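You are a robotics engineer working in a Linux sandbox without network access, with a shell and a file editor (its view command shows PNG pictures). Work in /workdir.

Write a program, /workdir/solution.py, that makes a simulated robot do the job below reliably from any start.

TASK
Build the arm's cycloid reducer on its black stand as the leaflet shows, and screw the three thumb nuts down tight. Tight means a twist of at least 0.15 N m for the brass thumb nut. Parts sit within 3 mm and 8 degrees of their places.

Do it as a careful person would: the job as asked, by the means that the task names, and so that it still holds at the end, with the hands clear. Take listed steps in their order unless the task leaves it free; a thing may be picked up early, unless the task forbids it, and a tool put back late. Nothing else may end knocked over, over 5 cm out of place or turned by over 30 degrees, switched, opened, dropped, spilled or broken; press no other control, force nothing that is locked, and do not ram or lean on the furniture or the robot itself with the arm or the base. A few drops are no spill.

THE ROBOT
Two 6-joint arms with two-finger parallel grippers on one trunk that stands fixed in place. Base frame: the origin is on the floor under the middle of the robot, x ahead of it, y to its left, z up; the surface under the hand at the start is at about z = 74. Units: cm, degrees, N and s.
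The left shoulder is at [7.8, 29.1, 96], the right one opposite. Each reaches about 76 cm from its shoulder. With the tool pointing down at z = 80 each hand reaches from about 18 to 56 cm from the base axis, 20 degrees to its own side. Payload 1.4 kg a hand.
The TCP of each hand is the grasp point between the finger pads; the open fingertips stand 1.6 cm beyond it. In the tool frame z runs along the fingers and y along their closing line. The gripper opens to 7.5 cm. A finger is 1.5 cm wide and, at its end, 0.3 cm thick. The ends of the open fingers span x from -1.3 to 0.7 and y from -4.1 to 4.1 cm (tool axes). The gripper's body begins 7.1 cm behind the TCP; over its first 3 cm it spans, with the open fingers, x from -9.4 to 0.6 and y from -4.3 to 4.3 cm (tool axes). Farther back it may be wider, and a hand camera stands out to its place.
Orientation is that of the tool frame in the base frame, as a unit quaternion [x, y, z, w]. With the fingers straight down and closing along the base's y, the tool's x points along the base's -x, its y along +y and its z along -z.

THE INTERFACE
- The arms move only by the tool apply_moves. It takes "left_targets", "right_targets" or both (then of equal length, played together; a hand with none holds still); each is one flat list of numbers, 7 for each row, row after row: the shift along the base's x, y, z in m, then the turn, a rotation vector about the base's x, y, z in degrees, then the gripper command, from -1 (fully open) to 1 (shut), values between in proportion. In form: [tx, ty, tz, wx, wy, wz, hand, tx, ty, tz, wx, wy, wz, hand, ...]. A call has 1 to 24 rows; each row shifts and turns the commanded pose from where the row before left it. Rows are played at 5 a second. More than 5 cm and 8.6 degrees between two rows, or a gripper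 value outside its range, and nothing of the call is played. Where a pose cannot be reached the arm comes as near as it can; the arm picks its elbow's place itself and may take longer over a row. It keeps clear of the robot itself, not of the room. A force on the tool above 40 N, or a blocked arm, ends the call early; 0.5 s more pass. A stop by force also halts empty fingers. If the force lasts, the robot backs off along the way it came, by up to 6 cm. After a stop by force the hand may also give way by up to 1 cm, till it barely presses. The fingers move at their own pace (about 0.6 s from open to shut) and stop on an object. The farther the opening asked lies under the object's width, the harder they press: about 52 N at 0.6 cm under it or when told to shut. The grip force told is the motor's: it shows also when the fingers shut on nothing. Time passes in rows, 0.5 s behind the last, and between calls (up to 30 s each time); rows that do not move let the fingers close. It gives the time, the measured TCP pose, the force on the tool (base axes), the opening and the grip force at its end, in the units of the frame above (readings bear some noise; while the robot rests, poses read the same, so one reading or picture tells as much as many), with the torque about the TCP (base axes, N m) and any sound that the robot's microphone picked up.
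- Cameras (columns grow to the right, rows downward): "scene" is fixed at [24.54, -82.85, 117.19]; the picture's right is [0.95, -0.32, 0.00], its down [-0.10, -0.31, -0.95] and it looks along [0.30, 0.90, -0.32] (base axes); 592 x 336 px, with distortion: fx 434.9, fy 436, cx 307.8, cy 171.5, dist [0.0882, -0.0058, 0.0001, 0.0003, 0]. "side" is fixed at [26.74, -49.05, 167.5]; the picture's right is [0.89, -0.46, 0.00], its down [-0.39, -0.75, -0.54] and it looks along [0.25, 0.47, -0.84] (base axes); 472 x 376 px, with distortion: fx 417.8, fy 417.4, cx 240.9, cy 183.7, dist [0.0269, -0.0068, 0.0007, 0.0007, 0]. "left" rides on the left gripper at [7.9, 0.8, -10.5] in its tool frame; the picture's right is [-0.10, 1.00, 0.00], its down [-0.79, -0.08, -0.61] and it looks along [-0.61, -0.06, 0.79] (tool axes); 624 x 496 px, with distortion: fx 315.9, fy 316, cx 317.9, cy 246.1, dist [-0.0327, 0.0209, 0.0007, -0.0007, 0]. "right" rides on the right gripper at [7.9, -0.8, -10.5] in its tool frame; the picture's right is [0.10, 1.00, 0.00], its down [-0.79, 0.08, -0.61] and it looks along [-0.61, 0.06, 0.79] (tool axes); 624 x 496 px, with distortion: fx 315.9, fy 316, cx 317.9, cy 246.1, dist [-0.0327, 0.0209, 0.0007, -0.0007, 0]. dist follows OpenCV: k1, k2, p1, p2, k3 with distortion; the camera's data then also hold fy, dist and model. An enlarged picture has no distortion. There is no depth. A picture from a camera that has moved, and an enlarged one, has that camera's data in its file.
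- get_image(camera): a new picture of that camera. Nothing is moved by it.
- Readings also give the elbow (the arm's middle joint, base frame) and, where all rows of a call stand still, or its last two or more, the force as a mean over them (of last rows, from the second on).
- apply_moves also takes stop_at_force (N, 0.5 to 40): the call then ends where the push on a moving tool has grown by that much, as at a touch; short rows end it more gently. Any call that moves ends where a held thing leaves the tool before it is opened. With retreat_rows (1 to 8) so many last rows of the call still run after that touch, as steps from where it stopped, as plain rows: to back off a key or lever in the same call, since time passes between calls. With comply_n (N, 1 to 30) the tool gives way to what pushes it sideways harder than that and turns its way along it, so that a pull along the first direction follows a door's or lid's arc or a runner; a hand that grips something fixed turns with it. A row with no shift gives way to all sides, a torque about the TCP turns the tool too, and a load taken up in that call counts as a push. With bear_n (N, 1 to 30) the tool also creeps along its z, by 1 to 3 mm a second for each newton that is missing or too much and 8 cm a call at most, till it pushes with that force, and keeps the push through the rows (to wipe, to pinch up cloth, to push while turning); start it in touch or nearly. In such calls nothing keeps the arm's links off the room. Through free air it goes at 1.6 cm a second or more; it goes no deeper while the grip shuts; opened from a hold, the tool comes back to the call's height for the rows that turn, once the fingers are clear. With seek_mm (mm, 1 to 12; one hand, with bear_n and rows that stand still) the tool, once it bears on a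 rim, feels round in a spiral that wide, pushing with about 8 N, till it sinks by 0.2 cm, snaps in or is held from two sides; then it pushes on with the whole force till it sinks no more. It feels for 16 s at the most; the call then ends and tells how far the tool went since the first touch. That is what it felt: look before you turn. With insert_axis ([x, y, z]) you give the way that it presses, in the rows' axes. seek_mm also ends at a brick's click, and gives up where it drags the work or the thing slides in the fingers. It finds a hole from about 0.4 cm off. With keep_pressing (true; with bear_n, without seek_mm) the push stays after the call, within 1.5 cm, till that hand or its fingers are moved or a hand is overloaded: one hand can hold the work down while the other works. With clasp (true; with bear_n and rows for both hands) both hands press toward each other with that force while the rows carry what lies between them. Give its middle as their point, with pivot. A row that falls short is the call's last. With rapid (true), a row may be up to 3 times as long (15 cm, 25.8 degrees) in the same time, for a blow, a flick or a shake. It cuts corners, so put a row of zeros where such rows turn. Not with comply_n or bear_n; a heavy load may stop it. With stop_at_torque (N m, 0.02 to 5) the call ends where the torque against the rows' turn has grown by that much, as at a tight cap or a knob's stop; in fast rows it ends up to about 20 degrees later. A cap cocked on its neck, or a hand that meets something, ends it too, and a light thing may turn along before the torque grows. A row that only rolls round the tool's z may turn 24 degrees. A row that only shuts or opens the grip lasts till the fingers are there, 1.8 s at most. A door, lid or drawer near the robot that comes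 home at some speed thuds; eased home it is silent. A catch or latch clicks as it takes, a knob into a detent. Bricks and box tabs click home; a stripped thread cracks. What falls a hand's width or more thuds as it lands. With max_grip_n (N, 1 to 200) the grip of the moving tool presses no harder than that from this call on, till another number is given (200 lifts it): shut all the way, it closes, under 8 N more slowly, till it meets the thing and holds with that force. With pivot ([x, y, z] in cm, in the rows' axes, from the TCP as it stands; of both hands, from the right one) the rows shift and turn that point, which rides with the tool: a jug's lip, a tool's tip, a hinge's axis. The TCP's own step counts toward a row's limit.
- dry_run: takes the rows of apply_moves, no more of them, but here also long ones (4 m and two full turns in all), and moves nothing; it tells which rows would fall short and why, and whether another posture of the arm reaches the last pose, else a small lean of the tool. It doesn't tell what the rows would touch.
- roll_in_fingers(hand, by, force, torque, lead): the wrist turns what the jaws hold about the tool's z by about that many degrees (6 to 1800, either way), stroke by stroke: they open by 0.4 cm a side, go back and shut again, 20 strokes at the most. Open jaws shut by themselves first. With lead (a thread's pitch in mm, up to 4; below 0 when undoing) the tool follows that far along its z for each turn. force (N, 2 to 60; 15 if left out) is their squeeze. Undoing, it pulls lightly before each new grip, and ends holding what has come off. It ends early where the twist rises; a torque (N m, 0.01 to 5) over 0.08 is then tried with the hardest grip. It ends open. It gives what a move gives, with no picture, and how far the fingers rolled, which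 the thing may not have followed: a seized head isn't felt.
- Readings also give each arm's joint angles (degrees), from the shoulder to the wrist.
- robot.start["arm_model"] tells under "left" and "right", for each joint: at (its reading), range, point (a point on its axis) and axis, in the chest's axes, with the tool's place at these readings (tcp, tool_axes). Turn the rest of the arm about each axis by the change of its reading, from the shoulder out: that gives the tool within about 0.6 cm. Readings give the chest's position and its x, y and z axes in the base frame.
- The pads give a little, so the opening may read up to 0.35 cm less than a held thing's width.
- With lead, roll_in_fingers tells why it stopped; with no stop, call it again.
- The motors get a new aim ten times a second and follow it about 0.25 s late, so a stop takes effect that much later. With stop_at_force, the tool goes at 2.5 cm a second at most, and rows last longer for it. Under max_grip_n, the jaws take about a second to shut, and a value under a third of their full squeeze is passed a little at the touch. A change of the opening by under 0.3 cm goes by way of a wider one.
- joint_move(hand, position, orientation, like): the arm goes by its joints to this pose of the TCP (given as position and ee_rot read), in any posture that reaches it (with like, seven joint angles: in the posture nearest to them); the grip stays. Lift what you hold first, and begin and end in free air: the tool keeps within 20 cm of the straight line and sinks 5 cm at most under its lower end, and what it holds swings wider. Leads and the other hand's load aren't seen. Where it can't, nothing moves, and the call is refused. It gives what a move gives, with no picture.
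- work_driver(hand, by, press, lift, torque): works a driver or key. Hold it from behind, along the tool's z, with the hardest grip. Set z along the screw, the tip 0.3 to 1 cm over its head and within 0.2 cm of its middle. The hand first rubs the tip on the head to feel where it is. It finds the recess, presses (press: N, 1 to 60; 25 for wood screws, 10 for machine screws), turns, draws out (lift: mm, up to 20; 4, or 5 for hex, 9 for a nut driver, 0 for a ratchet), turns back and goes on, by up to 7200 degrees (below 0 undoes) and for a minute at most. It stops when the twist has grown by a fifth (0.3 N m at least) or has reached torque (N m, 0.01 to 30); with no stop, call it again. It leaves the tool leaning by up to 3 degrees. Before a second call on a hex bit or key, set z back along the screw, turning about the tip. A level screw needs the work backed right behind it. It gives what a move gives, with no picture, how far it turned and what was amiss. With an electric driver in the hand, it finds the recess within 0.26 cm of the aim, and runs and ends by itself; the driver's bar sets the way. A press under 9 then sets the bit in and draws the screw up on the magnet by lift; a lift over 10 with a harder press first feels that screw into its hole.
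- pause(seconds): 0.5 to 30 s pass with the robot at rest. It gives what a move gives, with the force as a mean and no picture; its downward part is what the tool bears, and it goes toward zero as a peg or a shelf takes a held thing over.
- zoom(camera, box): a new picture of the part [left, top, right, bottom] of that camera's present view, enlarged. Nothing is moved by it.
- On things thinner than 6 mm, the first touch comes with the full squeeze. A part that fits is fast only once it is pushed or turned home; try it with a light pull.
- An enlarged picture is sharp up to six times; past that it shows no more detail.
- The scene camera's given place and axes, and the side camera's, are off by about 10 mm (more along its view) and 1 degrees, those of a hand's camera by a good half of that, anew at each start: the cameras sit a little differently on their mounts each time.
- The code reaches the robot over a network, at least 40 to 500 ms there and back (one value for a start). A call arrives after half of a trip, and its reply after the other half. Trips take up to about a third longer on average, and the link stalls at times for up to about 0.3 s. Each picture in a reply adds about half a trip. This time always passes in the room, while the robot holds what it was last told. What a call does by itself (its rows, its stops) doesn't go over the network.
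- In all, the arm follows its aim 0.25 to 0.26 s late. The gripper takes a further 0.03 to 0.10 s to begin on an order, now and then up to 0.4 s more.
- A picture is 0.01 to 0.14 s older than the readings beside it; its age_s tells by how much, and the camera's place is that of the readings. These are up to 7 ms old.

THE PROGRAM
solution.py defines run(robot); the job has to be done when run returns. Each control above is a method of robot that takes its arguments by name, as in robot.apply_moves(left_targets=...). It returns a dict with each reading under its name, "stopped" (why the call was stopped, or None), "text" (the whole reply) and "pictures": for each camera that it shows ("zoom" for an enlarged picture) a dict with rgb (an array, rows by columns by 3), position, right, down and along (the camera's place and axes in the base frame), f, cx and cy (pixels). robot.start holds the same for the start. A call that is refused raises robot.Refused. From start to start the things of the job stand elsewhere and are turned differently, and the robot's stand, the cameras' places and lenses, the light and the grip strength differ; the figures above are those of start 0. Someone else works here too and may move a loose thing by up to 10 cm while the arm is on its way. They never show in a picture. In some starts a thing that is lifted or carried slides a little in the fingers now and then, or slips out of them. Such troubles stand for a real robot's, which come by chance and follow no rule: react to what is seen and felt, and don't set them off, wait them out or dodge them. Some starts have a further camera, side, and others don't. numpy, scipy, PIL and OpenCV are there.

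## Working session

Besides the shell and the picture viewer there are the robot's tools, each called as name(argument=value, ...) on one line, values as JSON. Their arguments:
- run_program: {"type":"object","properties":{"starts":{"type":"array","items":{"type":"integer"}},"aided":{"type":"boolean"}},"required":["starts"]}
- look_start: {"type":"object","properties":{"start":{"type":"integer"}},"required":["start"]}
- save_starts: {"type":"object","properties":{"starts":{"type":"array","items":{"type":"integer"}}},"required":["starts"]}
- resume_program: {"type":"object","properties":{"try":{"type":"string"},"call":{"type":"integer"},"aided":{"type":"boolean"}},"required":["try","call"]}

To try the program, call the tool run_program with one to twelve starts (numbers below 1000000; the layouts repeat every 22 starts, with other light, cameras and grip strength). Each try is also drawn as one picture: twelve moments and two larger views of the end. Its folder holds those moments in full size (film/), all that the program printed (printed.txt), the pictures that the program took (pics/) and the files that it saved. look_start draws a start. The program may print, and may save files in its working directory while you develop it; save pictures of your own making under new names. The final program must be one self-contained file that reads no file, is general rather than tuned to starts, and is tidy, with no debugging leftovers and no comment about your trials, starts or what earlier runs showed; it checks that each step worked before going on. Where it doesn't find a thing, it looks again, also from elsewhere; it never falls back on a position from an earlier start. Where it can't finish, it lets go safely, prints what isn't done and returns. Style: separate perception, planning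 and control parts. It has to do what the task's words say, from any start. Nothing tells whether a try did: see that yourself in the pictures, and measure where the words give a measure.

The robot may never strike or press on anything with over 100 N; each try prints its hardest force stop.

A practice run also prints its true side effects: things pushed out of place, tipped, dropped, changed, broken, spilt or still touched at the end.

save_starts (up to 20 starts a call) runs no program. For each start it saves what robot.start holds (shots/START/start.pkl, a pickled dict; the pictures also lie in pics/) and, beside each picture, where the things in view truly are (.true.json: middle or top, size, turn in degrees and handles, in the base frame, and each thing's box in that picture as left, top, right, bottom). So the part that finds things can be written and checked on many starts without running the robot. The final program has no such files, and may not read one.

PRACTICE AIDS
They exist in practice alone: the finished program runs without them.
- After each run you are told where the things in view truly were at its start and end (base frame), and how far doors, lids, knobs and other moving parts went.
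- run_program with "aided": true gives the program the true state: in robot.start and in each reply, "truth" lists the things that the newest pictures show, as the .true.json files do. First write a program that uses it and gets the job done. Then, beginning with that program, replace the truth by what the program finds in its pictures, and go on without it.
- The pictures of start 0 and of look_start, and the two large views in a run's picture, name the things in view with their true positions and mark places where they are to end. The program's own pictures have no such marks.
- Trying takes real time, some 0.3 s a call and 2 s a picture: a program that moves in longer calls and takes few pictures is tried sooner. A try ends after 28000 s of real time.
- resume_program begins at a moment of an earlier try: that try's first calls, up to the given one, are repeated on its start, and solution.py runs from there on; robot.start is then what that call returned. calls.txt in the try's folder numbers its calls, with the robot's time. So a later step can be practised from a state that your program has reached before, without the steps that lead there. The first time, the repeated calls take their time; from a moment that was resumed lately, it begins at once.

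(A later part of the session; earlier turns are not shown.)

```bash
cd /workdir; sed -n 1,260p src/40_plan.py
```

```text
# ======================================================================================
# Planning
# ======================================================================================

TILTS = np.arange(-32, 69, 2) * DEG
FLATNESS = ((TILTS - 48 * DEG) / (10 * DEG)).clip(0, 1)
YAWS = np.arange(42) * 2 * np.pi / 42 - np.pi / 2
HAND_AXES = np.array([[hand_axes(yaw, tilt) for yaw in YAWS] for tilt in TILTS])
ROLLED_AXES = {side: np.array([hand_axes(0, tilt * DEG, side * roll * DEG)
                               for tilt in range(20, 79, 2) for roll in range(0, 103, 6)]) for side in (1, -1)}


class Seat:
    """A place on the stand for a part of one kind; heights are those of the part's underside.

    entry: the height at which the part meets what it has to slip over. release: the height at which
    the fingers let go. slack: how far off its place it may be as it enters.
    """

    def __init__(self, kind, place, yaw, entry, slack, release=None):
        self.kind, self.frame, self.entry, self.slack = kind, upright(place, yaw), entry, slack
        self.height = self.frame[2, 3]
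        self.release = self.height if release is None else release

    def at(self, height):
        return shifted(self.frame, EZ * (height - self.height))


def open_seats(scene):
    """The seats that are still empty, in the leaflet's order.

    The rollers begin where they turn the disc into mesh most easily; the studs are taken from the far side.
    """
    eccentric, disc_yaw = scene.eccentric, scene.disc_yaw
    pins = sorted(PINS, key=lambda pin: abs(abs(wrap(heading(pin) - heading(eccentric))) - 62 * DEG))
    studs = sorted(STUDS, key=lambda stud: -length(carry(scene.stand, stud)))
    seats = [Seat(CAM, eccentric, heading(eccentric), SPIGOT_TOP, 0.1),
             Seat(SMALL_BEARING, eccentric, 0, CAM.height, 0.07),
             Seat(DISC, eccentric, disc_yaw, SMALL_BEARING.height, 0.09, release=0.4),
             *(Seat(ROLLER, pin, 0, PIN_TOP, 0.1, release=0.55) for pin in pins),
             Seat(FLANGE, 0.265 * EZ, disc_yaw, 1.565, 0.11),
             Seat(LARGE_BEARING, 1.4 * EZ, 0, 4.565, 0.12, release=1.6),
             *(Seat(SPACER, stud, 0, STUD_TOP, 0.11) for stud in studs),
             Seat(COVER, SPACER.height * EZ, 0, STUD_TOP, 0.11),
             *(Seat(NUT, stud + THREAD_START * EZ, 0, STUD_TOP, 0.09) for stud in studs)]
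    return [seat for seat in seats
            if not any(part.kind is seat.kind and length(part.foot - seat.frame[:3, 3]) < 1 for part in scene.fitted)]


class Obstacles:
    """What the hand has to keep off: upright boxes with rounded corners, on a map of the ground's height."""

    def __init__(self, scene, *without):
        self.chart, self.ground, self.shunned = scene.chart, scene.ground, scene.shunned
        boxes = [(*BEAM.mean(0)[:2], 0, *(BEAM[1] - BEAM[0])[:2] / 2 - 0.5, 0.5, BEAM[1, 2])]
        boxes += [(6, y, 0, 0, 0, 6, 100) for y in (30, -30)]
        shape = Shape()
        if scene.stand is not None:
            shape.add(scene.assembly(*without), scene.stand, edges=False)
            boxes += [(*scene.stand[:2, 3], heading(scene.stand[:, 0]), half, half, 0.5, top)
                      for half, top in ((7.4, TABLE + PLATE_HEIGHT), (8.2, TABLE + 0.7))]
        for part in scene.loose:
            if part not in without and part.lying:
                boxes.append((*part.foot[:2], part.yaw, part.kind.height / 2 - 0.3, part.kind.radius - 0.3, 0.3,
                              part.foot[2] + 2 * part.kind.radius))
            elif part not in without:
                shape.add(part.kind.shape, upright(part.foot, part.yaw), edges=False)
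        columns = np.unique(shape.tubes[:, [0, 1, 3, 5]], axis=0)
        self.boxes = np.array(boxes + [(x, y, 0, 0, 0, radius, top) for x, y, radius, top in columns])

    def _near(self, points, reach):
        """For each box, the points within reach of it, how far beside it they are and how far above."""
        low, high = points.min(0) - reach, points.max(0) + reach
        for x, y, yaw, half_x, half_y, radius, top in self.boxes:
            size = np.hypot(half_x, half_y) + radius
            if top > low[2] and low[0] - size < x < high[0] + size and low[1] - size < y < high[1] + size:
                index = np.nonzero(points[:, 2] < top + reach)[0]
                local = np.abs((points[index, :2] - (x, y)) @ turn(EZ * yaw)[:2, :2]) - (half_x, half_y)
                yield index, length(local.clip(0)) + local.max(1).clip(None, 0) - radius, points[index, 2] - top

    def clearance(self, points, ground=True):
        flat = points.reshape(-1, 3)
        free = flat[:, 2] - ground * self.ground[self.chart.cells(flat)]
        for index, beside, above in self._near(flat, 2):
            free[index] = np.minimum(free[index], np.maximum(beside, above))
        return free.reshape(points.shape[:-1])

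    def intrusion(self, centres, radii):
        """How deep each ball reaches into a box; a thin post may pass between the points of a skin, but not this."""
        flat, gaps = centres.reshape(-1, 3), np.full(centres.size // 3, np.inf)
        for index, beside, above in self._near(flat, radii.max()):
            gaps[index] = np.minimum(gaps[index], np.hypot(beside.clip(0), above.clip(0)))
        return (radii - gaps.reshape(centres.shape[:-1])).clip(0)

    def lift(self, points, margin):
        """How far each point has to rise to pass over everything by the margin."""
        flat = points.reshape(-1, 3)
        free = flat[:, 2] - self.ground[self.chart.cells(flat)]
        by_beam = length(flat[:, :2] - flat[:, :2].clip(*BEAM[:, :2])) < 4.5
        free[by_beam] = np.minimum(free, flat[:, 2] - BEAM[1, 2] - 2.5)[by_beam]
        for index, beside, above in self._near(flat, margin):
            free[index] = np.minimum(free[index], np.where(beside < margin, above, np.inf))
        return np.maximum(margin - free, 0).reshape(points.shape[:-1])


def poses_of(axes, places):
    tools = np.zeros(axes.shape[:-2] + (4, 4))
    tools[..., :3, :3], tools[..., :3, 3], tools[..., 3, 3] = axes, places, 1
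    return tools


def swept(tools, points):
    """Points of the tool's frame at each of several poses."""
    return points @ np.swapaxes(tools[..., :3, :3], -1, -2) + tools[..., None, :3, 3]


def grasps(part):
    """The tool poses, by tilt and yaw, that pinch a part where it is.

    A hand that lies flat to reach far takes the part higher up and nearer, to keep its camera off the table.
    """
    kind, axes = part.kind, turn(EZ * part.yaw) @ HAND_AXES
    heights = kind.grip_height + FLATNESS * min(kind.height - kind.grip_height - 0.7, 1)
    setbacks = FLATNESS * min(0.1 * kind.width, 0.3)
    if part.lying:
        heights, setbacks = np.full(len(TILTS), max(kind.width / 2 - 0.65, 0.2)), 0.25 * kind.height * np.sign(TILTS)
    elif part.by_top:
        heights = np.full(len(TILTS), min(kind.height - 0.55, kind.grip_height + 1.1))
    lowest_tip = (axes[..., 2, :] @ (FINGERTIP - PINCH).T).min(-1, keepdims=True)
    pinch = part.foot + EZ * (heights[:, None, None] - lowest_tip) - setbacks[:, None, None] * toward(part.yaw + YAWS)
    tools = poses_of(axes, pinch - axes @ PINCH)
    return part.frame @ inverse(upright(part.foot, part.yaw)) @ tools if part.aslant else tools


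def opening_for(kind, by_top=False):
    return min(kind.width + (1.0 if by_top else 1.6), WIDEST)


def stretch_costs(joints):
    elbow = -joints[..., 2] / DEG
    return 1.5 * (elbow / 30 - 1).clip(0) ** 2 + ((elbow - 50) / 6).clip(0) ** 2 + ((elbow - 56) / 3).clip(0) ** 2


def off_body(points):
    """How far points are from the robot's own body; negative inside it."""
    beyond = [np.maximum(low - points, points - high) for low, high in (BEAM, TRUNK)]
    return np.min([length(part.clip(0)) + part.max(-1).clip(None, 0) for part in beyond], 0)


def posture_costs(model, tools, obstacles, gap, watched=PINCH):
    """How awkward each tool pose is, with the camera watching a point of the tool's frame."""
    joints = model.rough_joints(tools)
    room = model.kinematics.room(joints)
    costs, usable = np.full(room.shape, np.inf), room > 3 * DEG
    if usable.any():
        points, berths = hand_points(gap, model.mount)
        skin = swept(tools[usable], points)
        intrusion = obstacles.intrusion(swept(tools[usable], HAND_BULK[:, :3]), HAND_BULK[:, 3])
        shortfall = np.c_[berths - obstacles.clearance(skin), intrusion].max(-1)
        crowded = (4 - off_body(skin[:, ::3]).min(-1)).clip(0)
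        sight_line = np.linspace(watched, model.mount[:3, 3], 24)[2:]
        blocked = obstacles.clearance(swept(tools[usable], sight_line)).min(-1) < 0.3
        cramped = (1 - room[usable] / (20 * DEG)).clip(0)
        twisted = length(joints[usable][:, 4:] / (60 * DEG, 80 * DEG))
        costs[usable] = (40 * shortfall + 0.5 * crowded ** 2 + 2 * blocked + 3 * cramped ** 2 + twisted ** 2
                         + stretch_costs(joints[usable]))
    for axes in obstacles.shunned:
        costs += 1.5 * np.exp(-((tools[..., :3, :3] - axes) ** 2).sum((-1, -2)) / (25 * DEG) ** 2)
    return costs


def grasp_costs(model, part, obstacles, gap):
    tools = grasps(part)
    costs = posture_costs(model, tools, obstacles, gap) + ((TILTS[:, None] - 14 * DEG) / (35 * DEG)) ** 2
    raised = model.rough_joints(upright(5 * EZ) @ tools)
    costs += np.where(model.kinematics.room(raised) > 3 * DEG, stretch_costs(raised), np.inf)
    if part.lying:
        askew = np.abs(wrap(YAWS - np.pi * (TILTS[:, None] > 0), 2 * np.pi if part.kind is FLANGE else np.pi))
        costs[TILTS == 0] = np.inf
        costs += np.where(askew < 25 * DEG, (askew / (8 * DEG)) ** 2, np.inf)
    elif part.kind.width > 4:  # a shallow pinch may squeeze a wide part out
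        costs += 6 * FLATNESS[:, None]
        costs[:, np.arange(len(YAWS)) % (3 if part.kind is DISC else 1) > 0] = np.inf
    return costs


def pick_costs(models, part, obstacles, by_top=False):
    """For each hand, the costs of the grasps of a loose part. One that is hemmed in is taken by its top."""
    def costs(high):
        part.by_top = high
        return {hand: grasp_costs(model, part, obstacles, opening_for(part.kind, high)) + 4 * (high and not by_top)
                for hand, model in models.items()}

    roomy = costs(by_top)
    tight = costs(True) if np.min(list(roomy.values())) > 7 else roomy
    part.by_top = by_top or np.min(list(tight.values())) < np.min(list(roomy.values()))
    return tight if part.by_top else roomy


def least_cost(models, part, obstacles):
    return min(grasp_costs(model, part, obstacles, opening_for(part.kind)).min() for model in models.values())


def seat_costs(models, scene, seat):
    """Each hand's costs of the grasps at a seat. The flange is held more aslant, so that the camera sees its pins."""
    part = Part(seat.kind, scene.stand @ seat.at(seat.release))
    least, most = DEG * np.array((28, 34) if seat.kind is FLANGE else (4, 26))
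    off_tilt = (TILTS - TILTS.clip(least, most))[:, None] / ((5 if seat.kind is FLANGE else 9) * DEG)
    return {hand: grasp_costs(model, part, Obstacles(scene), seat.kind.width + 0.7)
            + np.minimum(off_tilt ** 2, 2 * abs(off_tilt)) for hand, model in models.items()}


def carry_costs(first, last, fold):
    """Costs of taking a part with one grasp and leaving it with another, by its turn, the tilt and the first yaw."""
    count = len(YAWS)
    period = count // (fold or count)
    last = np.tile(last.reshape(len(last), -1, period).min(1), count // period)
    return np.array([first + np.roll(last, -turns, 1) for turns in range(period)])


class Carry:
    """One move of a part by one hand.

    grasp: the tool's pose as it takes the part. spot: where the part is set down, with the tool's axes there.
    means: "pinch", or else what slides it along the table: the "push" of a finger, a "hook" in its bore or the
    flange as a "rake". shift: the way that it slides. raking: the costs of the flange's grasps for that.
    """

    def __init__(self, cost, part, hand=None, grasp=None, spot=None, means="pinch", shift=None, raking=None):
        self.cost, self.part, self.hand, self.grasp, self.spot = cost, part, hand, grasp, spot
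        self.means, self.shift, self.raking = means, shift, raking

    def __lt__(self, other):
        return self.cost < other.cost

    @property
    def opening(self):
        return {"push": WIDEST, "hook": 0.1}.get(self.means, opening_for(self.part.kind, self.part.by_top))


def free_spots(scene, obstacles, kind, bases, count=3):
    """Bare places on the table, handy to arms that stand at the given bases."""
    places = scene.chart.places
    level = np.dstack([places, np.full(places.shape[:2], TABLE + 0.5)])
    free = scene.bare.copy()
    free[free] = obstacles.clearance(level[free]) > 0.2
    room = cv2.distanceTransform(free.astype(np.uint8), cv2.DIST_L2, 5) * scene.chart.cell - kind.radius
    score = 100 + 2 * np.minimum(room, 4.5) - sum(((length(places - base[:2]) - 42) / 7) ** 2 for base in bases)
    return [np.r_[places[cell], TABLE] for cell in peaks(score * (room > 1.5), 1, 4 / scene.chart.cell, count)]


def plan_carry(models, scene, parts, placing, direct=True, by_top=False):
    """The best next carry that gets one of the parts into a hand, or closer to it.

    placing: each hand's costs of the grasps where the part is wanted. Unless direct, it is only brought closer.
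    """
    picking = {(part, hand): costs for part in parts
               for hand, costs in pick_costs(models, part, Obstacles(scene, part), by_top).items()}
    options = [Carry(70, parts[0])]  # what costs more would knock against something
    for part, hand in picking:
```

```bash
cd /workdir; sed -n 260,520p src/40_plan.py
```

```text
    for part, hand in picking:
        if direct and hand in placing and not part.lying:
            costs = carry_costs(picking[part, hand], placing[hand], part.kind.fold)[0]
            options.append(Carry(costs.min(), part, hand, grasps(part)[lowest(costs)]))
    detour = 3.0
    part = min(picking, key=lambda key: picking[key].min() + 5 * key[0].lying)[0]
    easiest = min(picking[part, hand].min() for hand in models)
    slide = plan_slide(models, scene, part, easiest)
    if easiest > 6: note("plan slide", part.kind.name, part.foot, easiest, slide.cost, slide.hand, slide.shift, slide.means)  #dev
    if slide.hand:
        return slide
    for hands in itertools.product(models, placing):
        if picking[part, hands[0]].min() + placing[hands[1]].min() + detour < min(options).cost:
            options += relays(models, scene, part, hands, picking[part, hands[0]] + detour, placing[hands[1]])
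    note("plan", part.kind.name, [(o.hand, o.cost, o.spot is not None) for o in sorted(options)[:3]], [(h, c.min()) for h, c in placing.items()])  #dev
    return min(options)


def plan_fetch(models, scene):
    """The next carry that brings up a part which the finished reducer would stand in the way of."""
    seats, finished = open_seats(scene), copy.copy(scene)
    finished.loose, finished.fitted = [], [Part(seat.kind, seat.frame) for seat in seats]
    hindrance, options = Obstacles(finished), [Carry(np.inf, None)]
    for kind, seat in {seat.kind: seat for seat in seats}.items():
        remote = [part for part in sorted(scene.spare(kind), key=lambda part: -part.support)[:kind.count]
                  if length(part.foot[:2]) > length(scene.stand[:2, 3]) and least_cost(models, part, hindrance) > 7]
        if remote:
            options.append(plan_carry(models, scene, remote, seat_costs(models, scene, seat), direct=False))
    return min(options)


def tippings(part):
    """By how many steps the hand may tilt with a part, and a toll for the lean that the part is left with."""
    if not part.lying:
        return [(0, 0)]
    counts = (42, 45, 48) if part.kind is FLANGE else (40, 43)
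    return [(0, 12)] + [(side * count, (counts[-1] - count) / 4) for count in counts for side in (1, -1)]


def relays(models, scene, part, hands, picking, placing):
    """Carries by the first hand to spots from which the second can take the part to its seat.

    A part that lies on its side is stood up on the way by tilting the hand, or else laid down where that is easier.
    """
    kind, obstacles = part.kind, Obstacles(scene, part)
    for spot in free_spots(scene, obstacles, kind, [models[hand].kinematics.base for hand in hands]):
        standing = Part(kind, upright(spot))
        tools = grasps(standing)
        leaving, taking = (posture_costs(models[hand], tools, obstacles, opening_for(kind)) for hand in hands)
        onward = carry_costs(placing, taking, kind.fold).min((1, 2), keepdims=True)
        for tipping, toll in tippings(part):
            tilts = np.arange(len(TILTS)) + tipping
            tipped = np.where(((tilts >= 0) & (tilts < len(TILTS)))[:, None], np.roll(leaving, -tipping, 0), np.inf)
            costs = carry_costs(picking, tipped, kind.fold) + onward + toll
            if np.isfinite(costs.min()):
                turns, tilt, yaw = lowest(costs)
                yaws = (yaw + np.arange(turns, len(YAWS), len(costs))) % len(YAWS)
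                axes = tools[tilt + tipping, yaws[tipped[tilt, yaws].argmin()], :3, :3]
                yield Carry(costs.min(), part, hands[0], grasps(part)[tilt, yaw], pose(axes, spot))


def slides(models, hand, obstacles, part, tools, way, gap, watched, sweeper, bound):
    """Shifts of a part along a way, and the costs of making them with each tool pose, as far as these may stay
    under the bound. The sweeper is the widest part that moves."""
    rim = sweeper.foot + sweeper.spread * toward(YAWS) + 0.5 * EZ
    costs, toll = posture_costs(models[hand], tools, obstacles, gap, watched), 0
    for shift in np.outer(range(2, 13, 2), way):
        toll += 0.3 + 6 * (obstacles.clearance(rim + shift).min() < 0.1)
        live = costs + toll < bound
        if not live.any():
            break
        further = posture_costs(models[hand], upright(shift) @ tools[live], obstacles, gap, watched)
        costs[live] = np.maximum(costs[live], further)
        yield shift, costs + toll + least_cost(models, Part(part.kind, shifted(part.frame, shift)), obstacles) / 2


def plan_slide(models, scene, part, easiest):
    """How to slide a part to where it can be pinched, where the cost of its easiest grasp makes that worthwhile."""
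    slide = Carry(min(easiest, 25), part)
    if easiest > 6 and part.kind.face[0] > 1.2 and not (part.lying or part.aslant or scene.over_stand(part)):
        slide = plan_hook(models, scene, part, slide)
    if easiest > 13 and slide.hand is None:
        slide = plan_push(models, scene, part, plan_rake(models, scene, part, Carry(min(easiest - 6, 60), part)))
    return slide


def plan_hook(models, scene, part, best):
    """How the shut fingertips, the steeper the better, draw a part by its bore, if that beats the best."""
    obstacles = Obstacles(scene, part)
    for slant, swing, side, hand in itertools.product((0, -25, 25, -50, 50), (0, -14, 14), (1, -1), models):
        bearing, corner = heading(part.foot - models[hand].kinematics.base), FINGERTIP[0] - side * 0.2 * EY
        axes, way = turn(EZ * (bearing + swing * DEG)) @ ROLLED_AXES[side], -toward(bearing + slant * DEG)
        tools = poses_of(axes, part.top - 0.45 * EZ - 0.2 * toward(bearing) - axes @ corner)
        for shift, costs in slides(models, hand, obstacles, part, tools, way, 0, corner, part, best.cost):
            costs = costs + 4 * (1 + axes[:, 2, 2]) + (length(shift) < 3)
            best = min(best, Carry(costs.min(), part, hand, tools[costs.argmin()], means="hook", shift=shift))
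    return best


def plan_push(models, scene, part, best):
    """How the lower finger of the open, rolled hand sweeps a part aside, if that beats the best."""
    obstacles = Obstacles(scene, part)
    radius = part.spread if part.lying else part.kind.width / 2
    waist = part.foot + min(part.top[2] - part.foot[2] - 0.6, 1.5 if part.kind is COVER else 0.85) * EZ
    for swing, side, hand in itertools.product(sorted(range(-66, 67, 6), key=abs), (1, -1), models):
        yaw = heading(part.foot - models[hand].kinematics.base) + swing * DEG
        way, corner = toward(yaw + side * np.pi / 2), FINGERTIP[0] - side * WIDEST / 2 * EY
        axes = turn(EZ * yaw) @ ROLLED_AXES[side]
        tools = poses_of(axes, waist + radius * (0.3 * toward(yaw) - way) - axes @ corner)
        for shift, costs in slides(models, hand, obstacles, part, tools, way, WIDEST, corner, part, best.cost):
            best = min(best, Carry(costs.min(), part, hand, tools[costs.argmin()], means="push", shift=shift))
    return best


def cage_for(scene, part):
    """The flange as it stands over a small part with its pins round it, as far from the stand as they allow."""
    local, slack = carry(inverse(scene.stand), part.foot), max(1.6 - part.spread, 0)
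    side = np.abs(local[:2]).argmax()
    outward = np.sign(local[side]) * scene.stand[:3, side]
    cage = Part(FLANGE, upright(part.top - 0.8 * EZ + np.clip(11.5 - abs(local[side]), 0, slack) * outward))
    cage.by_top = True
    return cage


def plan_rake(models, scene, part, best):
    """How the flange, set over a small part, draws it along, if that beats the best."""
    if part.spread > 1.4 or not scene.spare(FLANGE):
        return best
    obstacles, cage = Obstacles(scene, part, *scene.spare(FLANGE)), cage_for(scene, part)
    tools, effort = grasps(cage), 7 + 8 * (part.spread < 0.7)  # a slim part may slip out between the pins
    for way, hand in itertools.product(toward(YAWS[::2]), models):
        for shift, costs in slides(models, hand, obstacles, part, tools, way, FLANGE.width, PINCH, cage,
                                   best.cost - effort):
            grasp = tools[lowest(costs)]
            best = min(best, Carry(costs.min() + effort, part, hand, grasp, means="rake", shift=shift, raking=costs))
    return best


def in_sight(model, obstacles, part, tool):
    """The share of a part's top that the hand's camera sees past the obstacles."""
    rim = part.top + min(part.kind.radius, 1) * toward(YAWS[::7])
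    camera = tool @ model.mount
    local = carry(inverse(camera), rim)
    framed = (np.abs(local[:, :2]) < (LENS[2] / 2 - 25) / LENS[0] * local[:, 2:]).all(1)
    return (framed & (obstacles.clearance(np.linspace(rim, camera[:3, 3], 60)[2:]) > 0).all(0)).mean()


def over(part, grasp):
    """The pose above a grasp at which the fingers clear the part."""
    return shifted(grasp, EZ * (max(part.kind.height - part.kind.grip_height, 1.2) + 2.2))


def lookout(model, obstacles, part, grasp):
    """The lowest pose over a grasp from which the camera sees the part, or else one with the wrist rolled."""
    outward = toward(heading(part.foot - model.kinematics.base))
    for extra in range(0, 11, 2):
        tool = shifted(over(part, grasp), extra * (EZ + 0.25 * outward))
        joints = model.joints(tool)
        easy = model.kinematics.room(joints) > 0 and stretch(joints) < stretch(model.joints(grasp)) + 10
        if easy and in_sight(model, obstacles, part, tool) > 0.7:
            return tool
    views = [viewpoint(model, obstacles, part.centre, distance, 20 * DEG, roll=roll * DEG)
             for distance in (20, 25, 30) for roll in (-90, -45, 0, 45, 90)]
    return min(views, key=lambda view: view[0] - 30 * in_sight(model, obstacles, part, view[1]))[1]


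def resting_spot(model, scene, tool, load):
    """Where and how the hand can set down what it holds without tilting it."""
    obstacles, options = Obstacles(scene), []
    for spot in free_spots(scene, obstacles, load.kind, [model.kinematics.base]):
        tools = np.array([upright(spot, yaw) for yaw in YAWS]) @ shifted(tool, -Part(load.kind, tool @ load.frame).foot)
        costs = posture_costs(model, tools, obstacles, opening_for(load.kind))
        options.append((costs.min(), pose(tools[costs.argmin(), :3, :3], spot)))
    if not options:
        raise Setback("there is no free place on the table")
    return min(options, key=lambda option: option[0])[1]


def best_turn(model, obstacles, load, frames, count):
    """Of so many even turns of a held part about its axis, the one that suits the arm at all of these poses."""
    turns = np.array([upright((0, 0, 0), yaw) for yaw in np.arange(count) * 2 * np.pi / count])
    costs = sum(posture_costs(model, frame @ turns @ inverse(load.frame), obstacles, load.kind.width + 0.7)
                for frame in frames)
    note("best turn", costs.min() / len(frames))  #dev
    if not np.isfinite(costs.min()):
        raise Setback("the place is out of reach with this grasp")
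    return turns[costs.argmin()]


def plan_stroke(models, scene, nut):
    """The hand and the run of tool poses, about the origin, that best turn a nut clockwise on its stud."""
    seated, options = Part(NUT, scene.stand @ upright(np.r_[nut.foot[:2], THREAD_END])), []
    for hand, model in models.items():
        costs = grasp_costs(model, seated, Obstacles(scene, nut), opening_for(NUT))
        gains = np.where(costs < 6, 4.5 - costs, -1000)
        totals = np.cumsum([np.roll(gains, step, 1) for step in range(24)], 0)
        steps, tilt, first = lowest(-totals)
        options.append((totals.max(), hand, upright(-seated.foot) @ grasps(seated)[tilt, first - np.arange(steps + 1)]))
        note("stroke", hand, totals.max(), steps, TILTS[tilt] / DEG)  #dev
    return max(options, key=lambda option: option[0])[1:]


def viewpoint(model, obstacles, target, distance, tilt=5 * DEG, swing=0.0, roll=0.0):
    """Cost and tool pose of a view of the target over the fingers, as near to the wish as the arm allows."""
    ray = unit(np.array([0, (105 - LENS[1][1]) / LENS[0], 1]))
    watched = carry(model.mount, distance * ray)
    tilts, swings = np.arange(-20, 56, 5) * DEG, np.arange(-60, 61, 15) * DEG
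    bearing = heading(target - model.kinematics.base)
    axes = np.array([[hand_axes(bearing + s, t, roll) for s in swings] for t in tilts])
    tools = poses_of(axes, target - axes @ watched)
    costs = posture_costs(model, tools, obstacles, WIDEST, watched)
    costs += ((tilts[:, None] - tilt) / (12 * DEG)) ** 2 + ((swings - swing) / (25 * DEG)) ** 2
    costs += 3 * obstacles.lift(swept(tools, hand_points(WIDEST, model.mount)[0]), 2).max(-1)
    return costs.min(), tools[lowest(costs)]


def route(model, obstacles, start, goal, points, margin):
    """Legs of joint angles (up, across, down) that take points of the tool's frame over all obstacles."""
    path = np.linspace(start, goal, int(np.abs(goal - start).max() / (3 * DEG)) + 2)
    tools = np.array([model.tool(joints) for joints in path])
    lifts = obstacles.lift(swept(tools, points), margin).max(1).clip(0, 20)
    lifts = np.minimum(np.maximum.accumulate(np.r_[lifts[1:], 0].clip(lifts)),
                       np.maximum.accumulate(np.r_[0, lifts[:-1]].clip(lifts)[::-1])[::-1])
    raised = np.array([model.joints(shifted(tool, EZ * lift)) for tool, lift in zip(tools, lifts)])
    if model.kinematics.room(raised).min() < DEG:
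        offsets = tools[:, :3, 3] - model.kinematics.base
        span = np.hypot(length(offsets[:, :2]) - 2, offsets[:, 2])
        angles = np.arcsin(((offsets[:, 2] + 1.3 * lifts) / span).clip(-1, 1)) - np.arcsin(offsets[:, 2] / span)
        raised = path - np.outer(angles, np.eye(6)[1])
    return [raised[:1]] * int(lifts[0] > 0.3) + [raised[1:]] + [path[-1:]] * int(lifts[-1] > 0)


def stretch(joints):
    """How many rows the elbow takes to straighten that far; near its end the arm sways unless it goes slowly."""
    return ((-np.asarray(joints)[..., 2] / DEG - 35) / 4.5).clip(0) ** 2


def paced(kinematics, waypoints, pace):
    """Joint angles row by row along the waypoints, starting and ending gently."""
    tools = [kinematics.forward(joints) for joints in waypoints]
    steps = np.array([difference(*pair) for pair in zip(tools, tools[1:])])
    rows = np.max([length(steps[:, :3]) / 4, length(steps[:, 3:]) / (6.5 * DEG),
                   np.abs(np.diff(waypoints, axis=0)).max(1) / (10 * DEG)], 0) / pace + 1e-6
    rows = np.maximum(rows, np.abs(np.diff(stretch(waypoints))))
    count = int(np.ceil(rows.sum() + 1.2))
    speeds = np.minimum(0.4 * np.minimum(np.arange(count) + 1, count - np.arange(count)) ** 2, 1)
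    progress = np.cumsum(speeds) / speeds.sum() * rows.sum()
    return np.array([np.interp(progress, np.r_[0, np.cumsum(rows)], column) for column in np.transpose(waypoints)]).T
```

```bash
cd /workdir; cat src/36_detect.py
```

```text
class Part:
    """One part, with its pose in the base frame as it was last seen."""

    def __init__(self, kind, frame, support=0.0):
        self.kind, self.frame, self.support = kind, frame, support
        self.by_top = False  # whether the fingers are to take it by its top only

    @property
    def centre(self):
        return carry(self.frame, EZ * self.kind.height / 2)

    @property
    def lying(self):
        return abs(self.frame[2, 2]) < 0.5

    @property
    def aslant(self):
        return lean(self.frame) > 6 * DEG and not self.lying

    @property
    def foot(self):
        """The point under its centre at the height of its lowest point."""
        if self.lying or self.aslant:
            return np.r_[self.centre[:2], carry(self.frame, self.kind.shape.points)[:, 2].min()]
        return self.centre - EZ * self.kind.height / 2

    @property
    def top(self):
        return 2 * self.centre - self.foot

    @property
    def spread(self):
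        """How far it reaches to the sides."""
        return self.kind.size / 2 if self.lying else self.kind.radius

    @property
    def yaw(self):
        return heading(self.frame[:, 2 if self.lying else 0])

    def settle(self, eye, level):
        """Moves it along the line of sight till it rests on that level."""
        sight = self.centre - eye
        self.frame = shifted(self.frame, sight * (level - self.foot[2]) / sight[2])


class Chart:
    """A level grid of square cells; its pictures have x along the columns and y along the rows."""

    def __init__(self, low, high, cell):
        self.low, self.cell = np.array(low[:2], float), cell
        self.places = np.stack(np.meshgrid(*(np.arange(a, b, cell) for a, b in zip(self.low, high))), -1)

    def cells(self, points):
        cells = np.round((np.asarray(points)[..., :2] - self.low) / self.cell).astype(int)
        return tuple(cells[..., axis].clip(0, self.places.shape[1 - axis] - 1) for axis in (1, 0))

    def points(self, height):
        return np.dstack([self.places, np.full(self.places.shape[:2], height)])

    def pixels(self, view, height):
        return view.project(self.points(height)).astype(np.float32)

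    def annulus(self, inner, outer):
        reach = int(outer / self.cell) + 1
        radii = np.hypot(*np.mgrid[-reach:reach + 1, -reach:reach + 1]) * self.cell
        return ((radii >= inner) & (radii <= outer)).astype(np.uint8)

    def share(self, mask, inner, outer):
        """For each cell, the share of a ring around it that the mask fills."""
        kernel = self.annulus(inner, outer).astype(np.float32)
        return cv2.filter2D(mask.astype(np.float32), -1, kernel / kernel.sum(), borderType=cv2.BORDER_CONSTANT)


def tones_of(colours):
    """Redness, blueness and lightness on a logarithmic scale."""
    red, green, blue = np.moveaxis(np.log(colours + 8), -1, 0)
    return np.stack([red - green, blue - green, green], -1)


def grey_by_table(colours):
    """Roughly the tone that steel has in a picture, from that of the table, its greenest large surface."""
    tones = tones_of(colours)
    red, blue, _ = tones.T
    greenness = -red - blue - 2 * np.maximum(red - blue, 0)
    low, high = np.percentile(greenness, [75, 92])
    return np.median(tones[(greenness >= low) & (greenness <= high)], 0) + (0.21, -0.01, 0)


def grey_by_pins(view, stand):
    """The tone of steel, from the tops of the stand's pins."""
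    return np.median(tones_of(view.colours(view.project(carry(stand, PINS + PIN_TOP * EZ)))), 0)


def colour_masks(colours, grey, valid=True):
    """Sorts pixels by their tone next to that of steel."""
    red, blue, light = np.moveaxis(tones_of(cv2.GaussianBlur(colours, (0, 0), 0.7)) - grey, -1, 0)
    warm = red - blue > 0.2
    masks = {"table": (red < -0.1) & (red > -0.45) & (np.abs(blue - 0.01) < 0.09) & (light > -0.9),
             "warm": warm, "blue": blue > 0.13,
             "white": (np.abs(red) < 0.1) & ~warm & (blue < 0.13) & (light > -0.35),
             "dark": (red > -0.17) & ~warm & (light < -0.25)}
    return {name: mask & valid for name, mask in masks.items()}


def has_colour(view, part, grey):
    """Whether the side of a part that faces up has its kind's colour."""
    kind, around = part.kind, toward(np.arange(12) * np.pi / 6)
    top = carry(part.frame, np.mean(kind.face) * around + kind.height * EZ)
    colours = view.colours(view.project([part.centre + 0.25 * around if part.lying else top]))
    return colour_masks(colours, grey)[kind.colour].mean() > 0.45


def peaks(score, floor, apart, most):
    """Rows and columns of the highest peaks of a score."""
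    score, found = score.astype(np.float32), []
    while len(found) < most and score.max() > floor:
        row, column = np.unravel_index(score.argmax(), score.shape)
        found.append((row, column))
        cv2.circle(score, (int(column), int(row)), int(apart), 0, -1)
    return found


def dark_squares(view, others):
    """Scores and places of what may be the stand: dark patches of its size with the table around them."""
    chart, level = Chart((5, -80), (90, 80), 0.5), TABLE + PLATE_HEIGHT
    colours, valid = view.colours(chart.pixels(view, level)), view.sees(chart.points(level), others)
    masks = colour_masks(colours, grey_by_table(colours[valid]), valid)
    score = chart.share(masks["dark"], 0, 8.5) * np.sqrt(chart.share(masks["table"], 12, 16).clip(0))
    score -= chart.share(masks["dark"], 11.5, 14) + (length(chart.places) > 72)
    return [(score[cell], np.r_[chart.places[cell], level]) for cell in peaks(score, 0.15, 24, 2)]


def recognise_stand(view, shape, place, others):
    """The stand's pose in a view that has it near the given place, however it is turned."""
    sight = unit(place - view.eye)
    frames = [guess for yaw in np.arange(0, 90, 3) * DEG for nod in np.array([-4, 0, 4]) * DEG
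              for guess in at_depths(view, pose(turn(unit(np.cross(sight, EZ)) * nod) @ turn(EZ * yaw), place),
                                     (-3, -1.5, 0, 1.5, 3))]
    spread = leeway(1.5, 0.1, 0.1)
    square = locate(view, shape, frames, 130, spread, others, shrink=3, keep=5).frame
    fits = [refine(view, shape, square @ upright((0, 0, 0), yaw), spread, others) for yaw in np.arange(4) * np.pi / 2]
    note("stand", [f.support for f in fits])  #dev
    return max(fits, key=lambda fit: fit.support)


def sight_stand(view, shape, stand, others):
    """Fits the stand, with what is on it, near where it is expected."""
    scale = view.focus / length(stand[:3, 3] - view.eye)
    for slack in (0.5, 1.5):
        fit = locate(view, shape, at_depths(view, stand, np.arange(-slack, slack + 0.1, 0.25)), 1.2 * slack * scale,
                     leeway(slack, 0.3 * DEG, 0.3 * DEG), others, shrink=3)
        if fit.support > 0.35:
            break
    return fit


def fit_part(view, kind, frame, slack, others=(), tilt=1 * DEG, depth=None):
    """Fits a part that lies within slack of the pose, however it is turned about its axis."""
    distance = length(frame[:3, 3] - view.eye)
    scale = view.focus / distance
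    shrink = int(np.clip(round(scale / 35), 1, 3))
    depth = slack if depth is None else depth
    steps = int(depth * scale * min(kind.radius, 3) / distance / shrink + 0.5)
    offsets = np.linspace(-depth, depth, 2 * steps + 1) if steps else [0]
    yaws = np.arange(-4, 5) * 2 * np.pi / 9 / kind.fold if kind.fold and not kind.marks else [0]
    frames = [guess for yaw in yaws for guess in at_depths(view, frame @ upright((0, 0, 0), yaw), offsets)]
    spread = leeway(max(depth, 0.2), tilt, 5 * DEG if kind.fold else 0)
    fit = locate(view, kind.core, frames, slack * scale, spread, others, shrink, keep=3)
    if kind.marks and fit.support > 0.2:
        guesses = best_turns(view, kind.marks, fit.frame, 2 * np.pi / kind.fold, others)
        turned = max((refine(view, kind.shape, guess, spread, others) for guess in guesses), key=lambda f: f.support)
        fit = Fit(turned.frame, max(fit.support, turned.support))
    return fit


def fit_held(view, part, fingers):
    """Fits a part between the fingers, where it may have slid or tipped."""
    fit = fit_part(view, part.kind, part.frame, 0.6, [fingers], tilt=0.1 * DEG)
    pinch = fingers[1] @ upright(PINCH)
    for angle in np.array([0] if fit.support > 0.5 else [0, -15, 15, -30, 30]) * DEG:
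        tipped = pinch @ pose(turn(EY * angle)) @ inverse(pinch) @ part.frame
        other = fit_part(view, part.kind, tipped, 0.9, [fingers], tilt=5 * DEG)
        fit = other if other.support > fit.support + 0.04 else fit
    return fit


class Patch:
    """What a view shows of a level surface, rectified."""

    def __init__(self, view, centre, others, grey, reach=20):
        self.view, self.level, self.others, self.grey = view, centre[2], others, grey
        self.chart = Chart(centre - reach, centre + reach, 0.07)
        pixels = self.chart.pixels(view, self.level)
        self.valid = view.shows(pixels)
        colours = view.colours(pixels)
        self.masks = colour_masks(colours, grey, self.valid)
        self.grain = edge_directions(colours) * self.valid[..., None]

    def circles(self, radius):
        """For each cell, how well edges form a circle around it."""
        reach = int(radius / self.chart.cell) + 2
        y, x = np.mgrid[-reach:reach + 1, -reach:reach + 1].astype(np.float32)
        ring = np.clip(1 - np.abs(np.hypot(x, y) - radius / self.chart.cell), 0, 1)
        ring /= ring.sum() * np.maximum(x * x + y * y, 1)
        return sum(cv2.filter2D(self.grain[..., index], -1, ring * pattern)
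                   for index, pattern in enumerate((x * x - y * y, 2 * x * y)))

    def standing(self, kind):
        """Poses at which a part of this kind may stand."""
        eye = self.view.eye
        growth = (eye[2] - self.level) / (eye[2] - self.level - kind.height)
        inner, outer = np.array(kind.face) * growth
        rims = {CAM: [outer], DISC: [inner]}.get(kind, [inner, outer])
        colour = self.chart.share(self.masks[kind.colour], inner, outer)
        score = np.mean([self.circles(rim) for rim in rims], 0) * np.clip(colour / 0.6, 0, 1)
        return [upright(np.r_[eye[:2] + (self.chart.places[cell] - eye[:2]) / growth, self.level])
                for cell in peaks(score, 0.15, outer / self.chart.cell, kind.count + 3)]

    def blobs(self, colour):
        """The middle of each blob of that colour that is as large as a small part."""
        mask = cv2.morphologyEx(self.masks[colour].astype(np.uint8), cv2.MORPH_CLOSE, self.chart.annulus(0, 0.3))
        for contour in cv2.findContours(mask, cv2.RETR_EXTERNAL, cv2.CHAIN_APPROX_SIMPLE)[0]:
            if 0.6 < cv2.contourArea(contour) * self.chart.cell ** 2 < 8:
                middle = cv2.minAreaRect(contour)[0]
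                yield np.r_[self.chart.low + np.array(middle) * self.chart.cell, self.level]

    def parts(self):
        """The parts that stand or lie in view."""
        view, others, found = self.view, self.others, []
        for kind in KINDS:
            for frame in self.standing(kind):
                fit = fit_part(view, kind, frame, 0.25, others, depth=0.3)
                found.append(Part(kind, fit.frame, fit.support))
        found = distinct(part for part in found if part.support > 0.4 and has_colour(view, part, self.grey))
        for kind in (ROLLER, SPACER):
            for middle in self.blobs(kind.colour):
                centre = view.on_level(view.project(middle), self.level + kind.radius)
                if all(length(part.centre - centre) > part.kind.radius + 0.4 or part.support < 0.55 for part in found):
                    fit = fit_leaning(view, kind, centre, 0.5, others, [90])
                    lying = Part(kind, fit.frame, fit.support)
                    found += [lying] if has_colour(view, lying, self.grey) else []
        return distinct(part for part in found if part.support > 0.45 and top_shown(view, part, others))

    def parts_with(self, kind):
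        """The parts in view, with a closer search for one of this kind that may have fallen."""
        view, found = self.view, self.parts()
        best = max((part for part in found if part.kind is kind), key=lambda part: part.support, default=Fit(None, 0.43))
        if kind not in LEANS or best.support > 0.6:
            return found
        radius, mask = min(kind.radius, 2.6), self.masks[kind.colour]
        score = self.chart.share(mask, 0, radius) - self.chart.share(mask, 1.4 * radius, 1.8 * radius)
        for cell in peaks(score, 0.1, 2 * radius / self.chart.cell, 3):
            centre = view.on_level(view.project(np.r_[self.chart.places[cell], self.level]), self.level + 1.9)
            fit = fit_leaning(view, kind, centre, 1.5, self.others, LEANS[kind])
            part = Part(kind, fit.frame, fit.support)
            note("fallen", kind.name, score[cell], fit.support, part.foot, lean(part.frame) / DEG, has_colour(view, part, self.grey), top_shown(view, part, self.others))  #dev
            if (fit.support > best.support + 0.12 and abs(part.foot[2] - self.level) < 1.5
                    and has_colour(view, part, self.grey) and top_shown(view, part, self.others)):
                return [other for other in found if other.kind is not kind] + [part]
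        return found


def fit_leaning(view, kind, centre, slack, others, leans):
    """Fits a part whose axis leans, to whichever side, by about one of these angles in degrees."""
    wide = kind in LEANS
    spins = np.arange(5) * 2 * np.pi / 5 / kind.fold if kind is DISC else [0]
    frames = [upright(centre, yaw) @ pose(turn(EY * angle)) @ upright(-EZ * kind.height / 2, spin)
              for angle in DEG * np.array(leans) for spin in spins
              for yaw in DEG * (np.arange(0, 360, 12 / np.sin(angle)) if wide else np.arange(0, 180, 7.5))]
    scale = view.focus / length(centre - view.eye)
    shrink = int(np.clip(round(scale / 35) + wide, 1, 3))
    guesses = [guess for frame in frames for guess in at_depths(view, frame, np.linspace(-0.7, 0.7, 3) * slack)]
    spread = leeway(slack, (6 * DEG, 6 * DEG if wide else DEG), 5 * DEG * (kind is DISC))
    fit = locate(view, kind.core, guesses, slack * scale, spread, others, shrink, keep=6 if wide else 3)
    if wide:  # among so many poses, one that is mostly hidden fits anything
        fit.support *= min(view.sees(carry(fit.frame, kind.core.points), others).mean() + 0.15, 1)
    return fit


def top_shown(view, part, others):
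    """Whether enough of a part's top is in view to trust its fit; a wide part that fits well may be partly hidden."""
    rim = part.kind.face[1] * toward(np.arange(8) * np.pi / 4) + EZ * part.kind.height
    hidden = 1 - view.sees(carry(part.frame, rim), others).mean()
    return not hidden or (part.kind in LEANS and hidden < 0.4 and part.support > 0.52 + 0.25 * hidden)


def distinct(parts):
    """Of parts that would take the same room, keeps the best supported."""
    kept = []
    for part in sorted(parts, key=lambda part: -part.support - 0.08 * min(part.kind.radius, 2.6)):
        if all(length((part.centre - other.centre)[:2]) > 0.8 * (part.kind.width + other.kind.width) / 2
               for other in kept):
            kept.append(part)
    return kept


class Scene:
    """All that is known of the table: the stand, the parts on and around it, and the ground between them."""
    barred, strewn = np.False_, False  #dev

    def __init__(self):
        self.stand = None
        self.eccentric = self.disc_yaw = None
        self.fitted, self.loose, self.doubtful = [], [], []
        self.strewn = False  # whether a part may have been left or lost on the stand
        self.shunned = []  # orientations of the hand in which the present step has failed
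        self.chart = Chart((-20, -100), (110, 100), 0.4)
        self.seen, self.searched, self.bare, self.covered = np.zeros((4,) + self.chart.places.shape[:2], bool)
        self.barred = np.zeros_like(self.seen)  # where the arm has failed to look
        self.map_ground()

    def assembly(self, *without):
        """The stand's shape with the parts that are on it; their poses are in the stand's frame."""
        shape = stand_shape()
        for part in self.fitted:
            if part not in without:
                shape.add(part.kind.shape, part.frame, edges=part.kind not in GEAR)
        return shape

    def set_gear(self, cam_yaw, disc_yaw=None):
        """Notes how the cam and the disc are turned; left to itself, the disc meshes with the pins."""
        self.eccentric = ECCENTRICITY * toward(cam_yaw)
        self.disc_yaw = np.pi - cam_yaw / DISC.fold if disc_yaw is None else disc_yaw
        for part in self.fitted:
            if part.kind in GEAR:
                part.frame = upright(self.eccentric, self.disc_yaw if part.kind is DISC else cam_yaw)

    def seat(self, part):
        self.fitted.append(part)
        self.strewn = False
        self.set_gear(heading(self.eccentric), self.disc_yaw)

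    def spare(self, kind):
        return [part for part in self.loose if part.kind is kind]

    def missing(self, kind):
        return kind.count - sum(part.kind is kind for part in self.fitted + self.loose)

    def forget(self, place, radius):
        """Has the table round a place searched anew."""
        self.searched &= length(self.chart.places - place[:2]) > radius
        for part in self.loose:
            if length((part.foot - place)[:2]) < radius:
                part.support = 0.3

    def lose(self, part, radius):
        """Has a part looked for anew."""
        self.loose = [other for other in self.loose if other is not part]
        self.forget(part.foot, radius)

    def over_stand(self, part):
        return np.abs(carry(inverse(self.stand), part.foot)[:2]).max() < 8.2

    def fixtures(self):
        return [(self.assembly(), self.stand), (Shape().block(box_corners(*BEAM)), np.eye(4))]

    def around(self, part):
        """The things that may hide a loose part."""
        return self.fixtures() + [(other.kind.shape, other.frame) for other in self.loose
                                  if other is not part and length(other.foot - part.foot) < 12]

    def take_in(self, patch, parts):
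        """Notes the parts in a patch of the table, and where something else covers it."""
        explained = np.zeros(patch.valid.shape, np.uint8)
        outlines = [carry(self.stand, box_corners((-9.5, -9.5, -PLATE_HEIGHT), (9.5, 9.5, 1)))]
        for part in self.loose + parts:
            rim = (part.kind.radius + 0.5) * toward(np.arange(12) * np.pi / 6)
            outlines.append(carry(part.frame, np.vstack([rim, rim + EZ * part.kind.height])))
        for points in outlines:
            shadow = patch.view.on_level(patch.view.project(points), TABLE)[:, :2]
            if patch.view.sees(points, ()).any():
                cells = ((shadow - patch.chart.low) / patch.chart.cell).clip(-3000, 3000)
                cv2.fillConvexPoly(explained, cv2.convexHull(cells.astype(np.int32)), 1)
        cells = patch.chart.cells(self.chart.places)
        shown = length(patch.chart.places[cells] - self.chart.places) < 0.1
        shown &= patch.view.sees(self.chart.points(TABLE), patch.others)
        self.seen |= shown
        self.searched |= self.chart.share(shown & patch.view.sees(self.chart.points(TABLE + 2.5), ()), 0, 1.6) > 0.97
        bare = shown & (patch.chart.share(patch.masks["table"], 0, 0.3)[cells] > 0.8)
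        self.bare |= bare
        self.covered |= shown & ~patch.masks["table"][cells] & (explained[cells] == 0)
        for cover in (part for part in parts if part.kind is COVER):  # its clear plate would pass for a tray
            self.covered &= length(self.chart.places - cover.foot[:2]) > COVER.radius + 1.5
        self.map_ground()
        empty = self.chart.share(bare, 0, 2) > 0.98
        tray = self.chart.share(self.ground > TABLE, 1.5, 3) > 0.3
        for part in parts:
            part.settle(patch.view.eye, TABLE + TRAY_HEIGHT * tray[self.chart.cells(part.foot)])
        parts = distinct(parts + [part for part in self.loose + self.doubtful if not empty[self.chart.cells(part.foot)]])
        self.doubtful = [part for part in parts if self.beyond[self.chart.cells(part.foot)]]
        self.loose = [part for part in parts if part not in self.doubtful]

    def map_ground(self):
        """Sets the ground's height. An island in the bare table is flat like a tray; what lies beyond may be tall."""
        def opened(mask, radius):
            return cv2.morphologyEx(mask.astype(np.uint8), cv2.MORPH_OPEN, self.chart.annulus(0, radius))

        distances = length(self.chart.places) - (50 if self.stand is None else length(self.stand[:2, 3]))
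        unknown = ~self.seen & (distances > 15)
        _, labels = cv2.connectedComponents(opened((self.seen & ~self.bare & (distances > 0)) | unknown, 5.5))
        self.beyond = (self.chart.share(labels == labels[-1, -1], 0, 2) > 0.01) & ~self.bare
        covered = opened((self.covered & ~self.bare) | unknown, 0.9)
        depth = cv2.distanceTransform(self.beyond.astype(np.uint8), cv2.DIST_L2, 3) * self.chart.cell
        self.ground = TABLE + np.where(self.beyond & ((covered > 0) | (depth > 5)),
                                       np.minimum(6 + 2 * depth, 28), covered * TRAY_HEIGHT)
```

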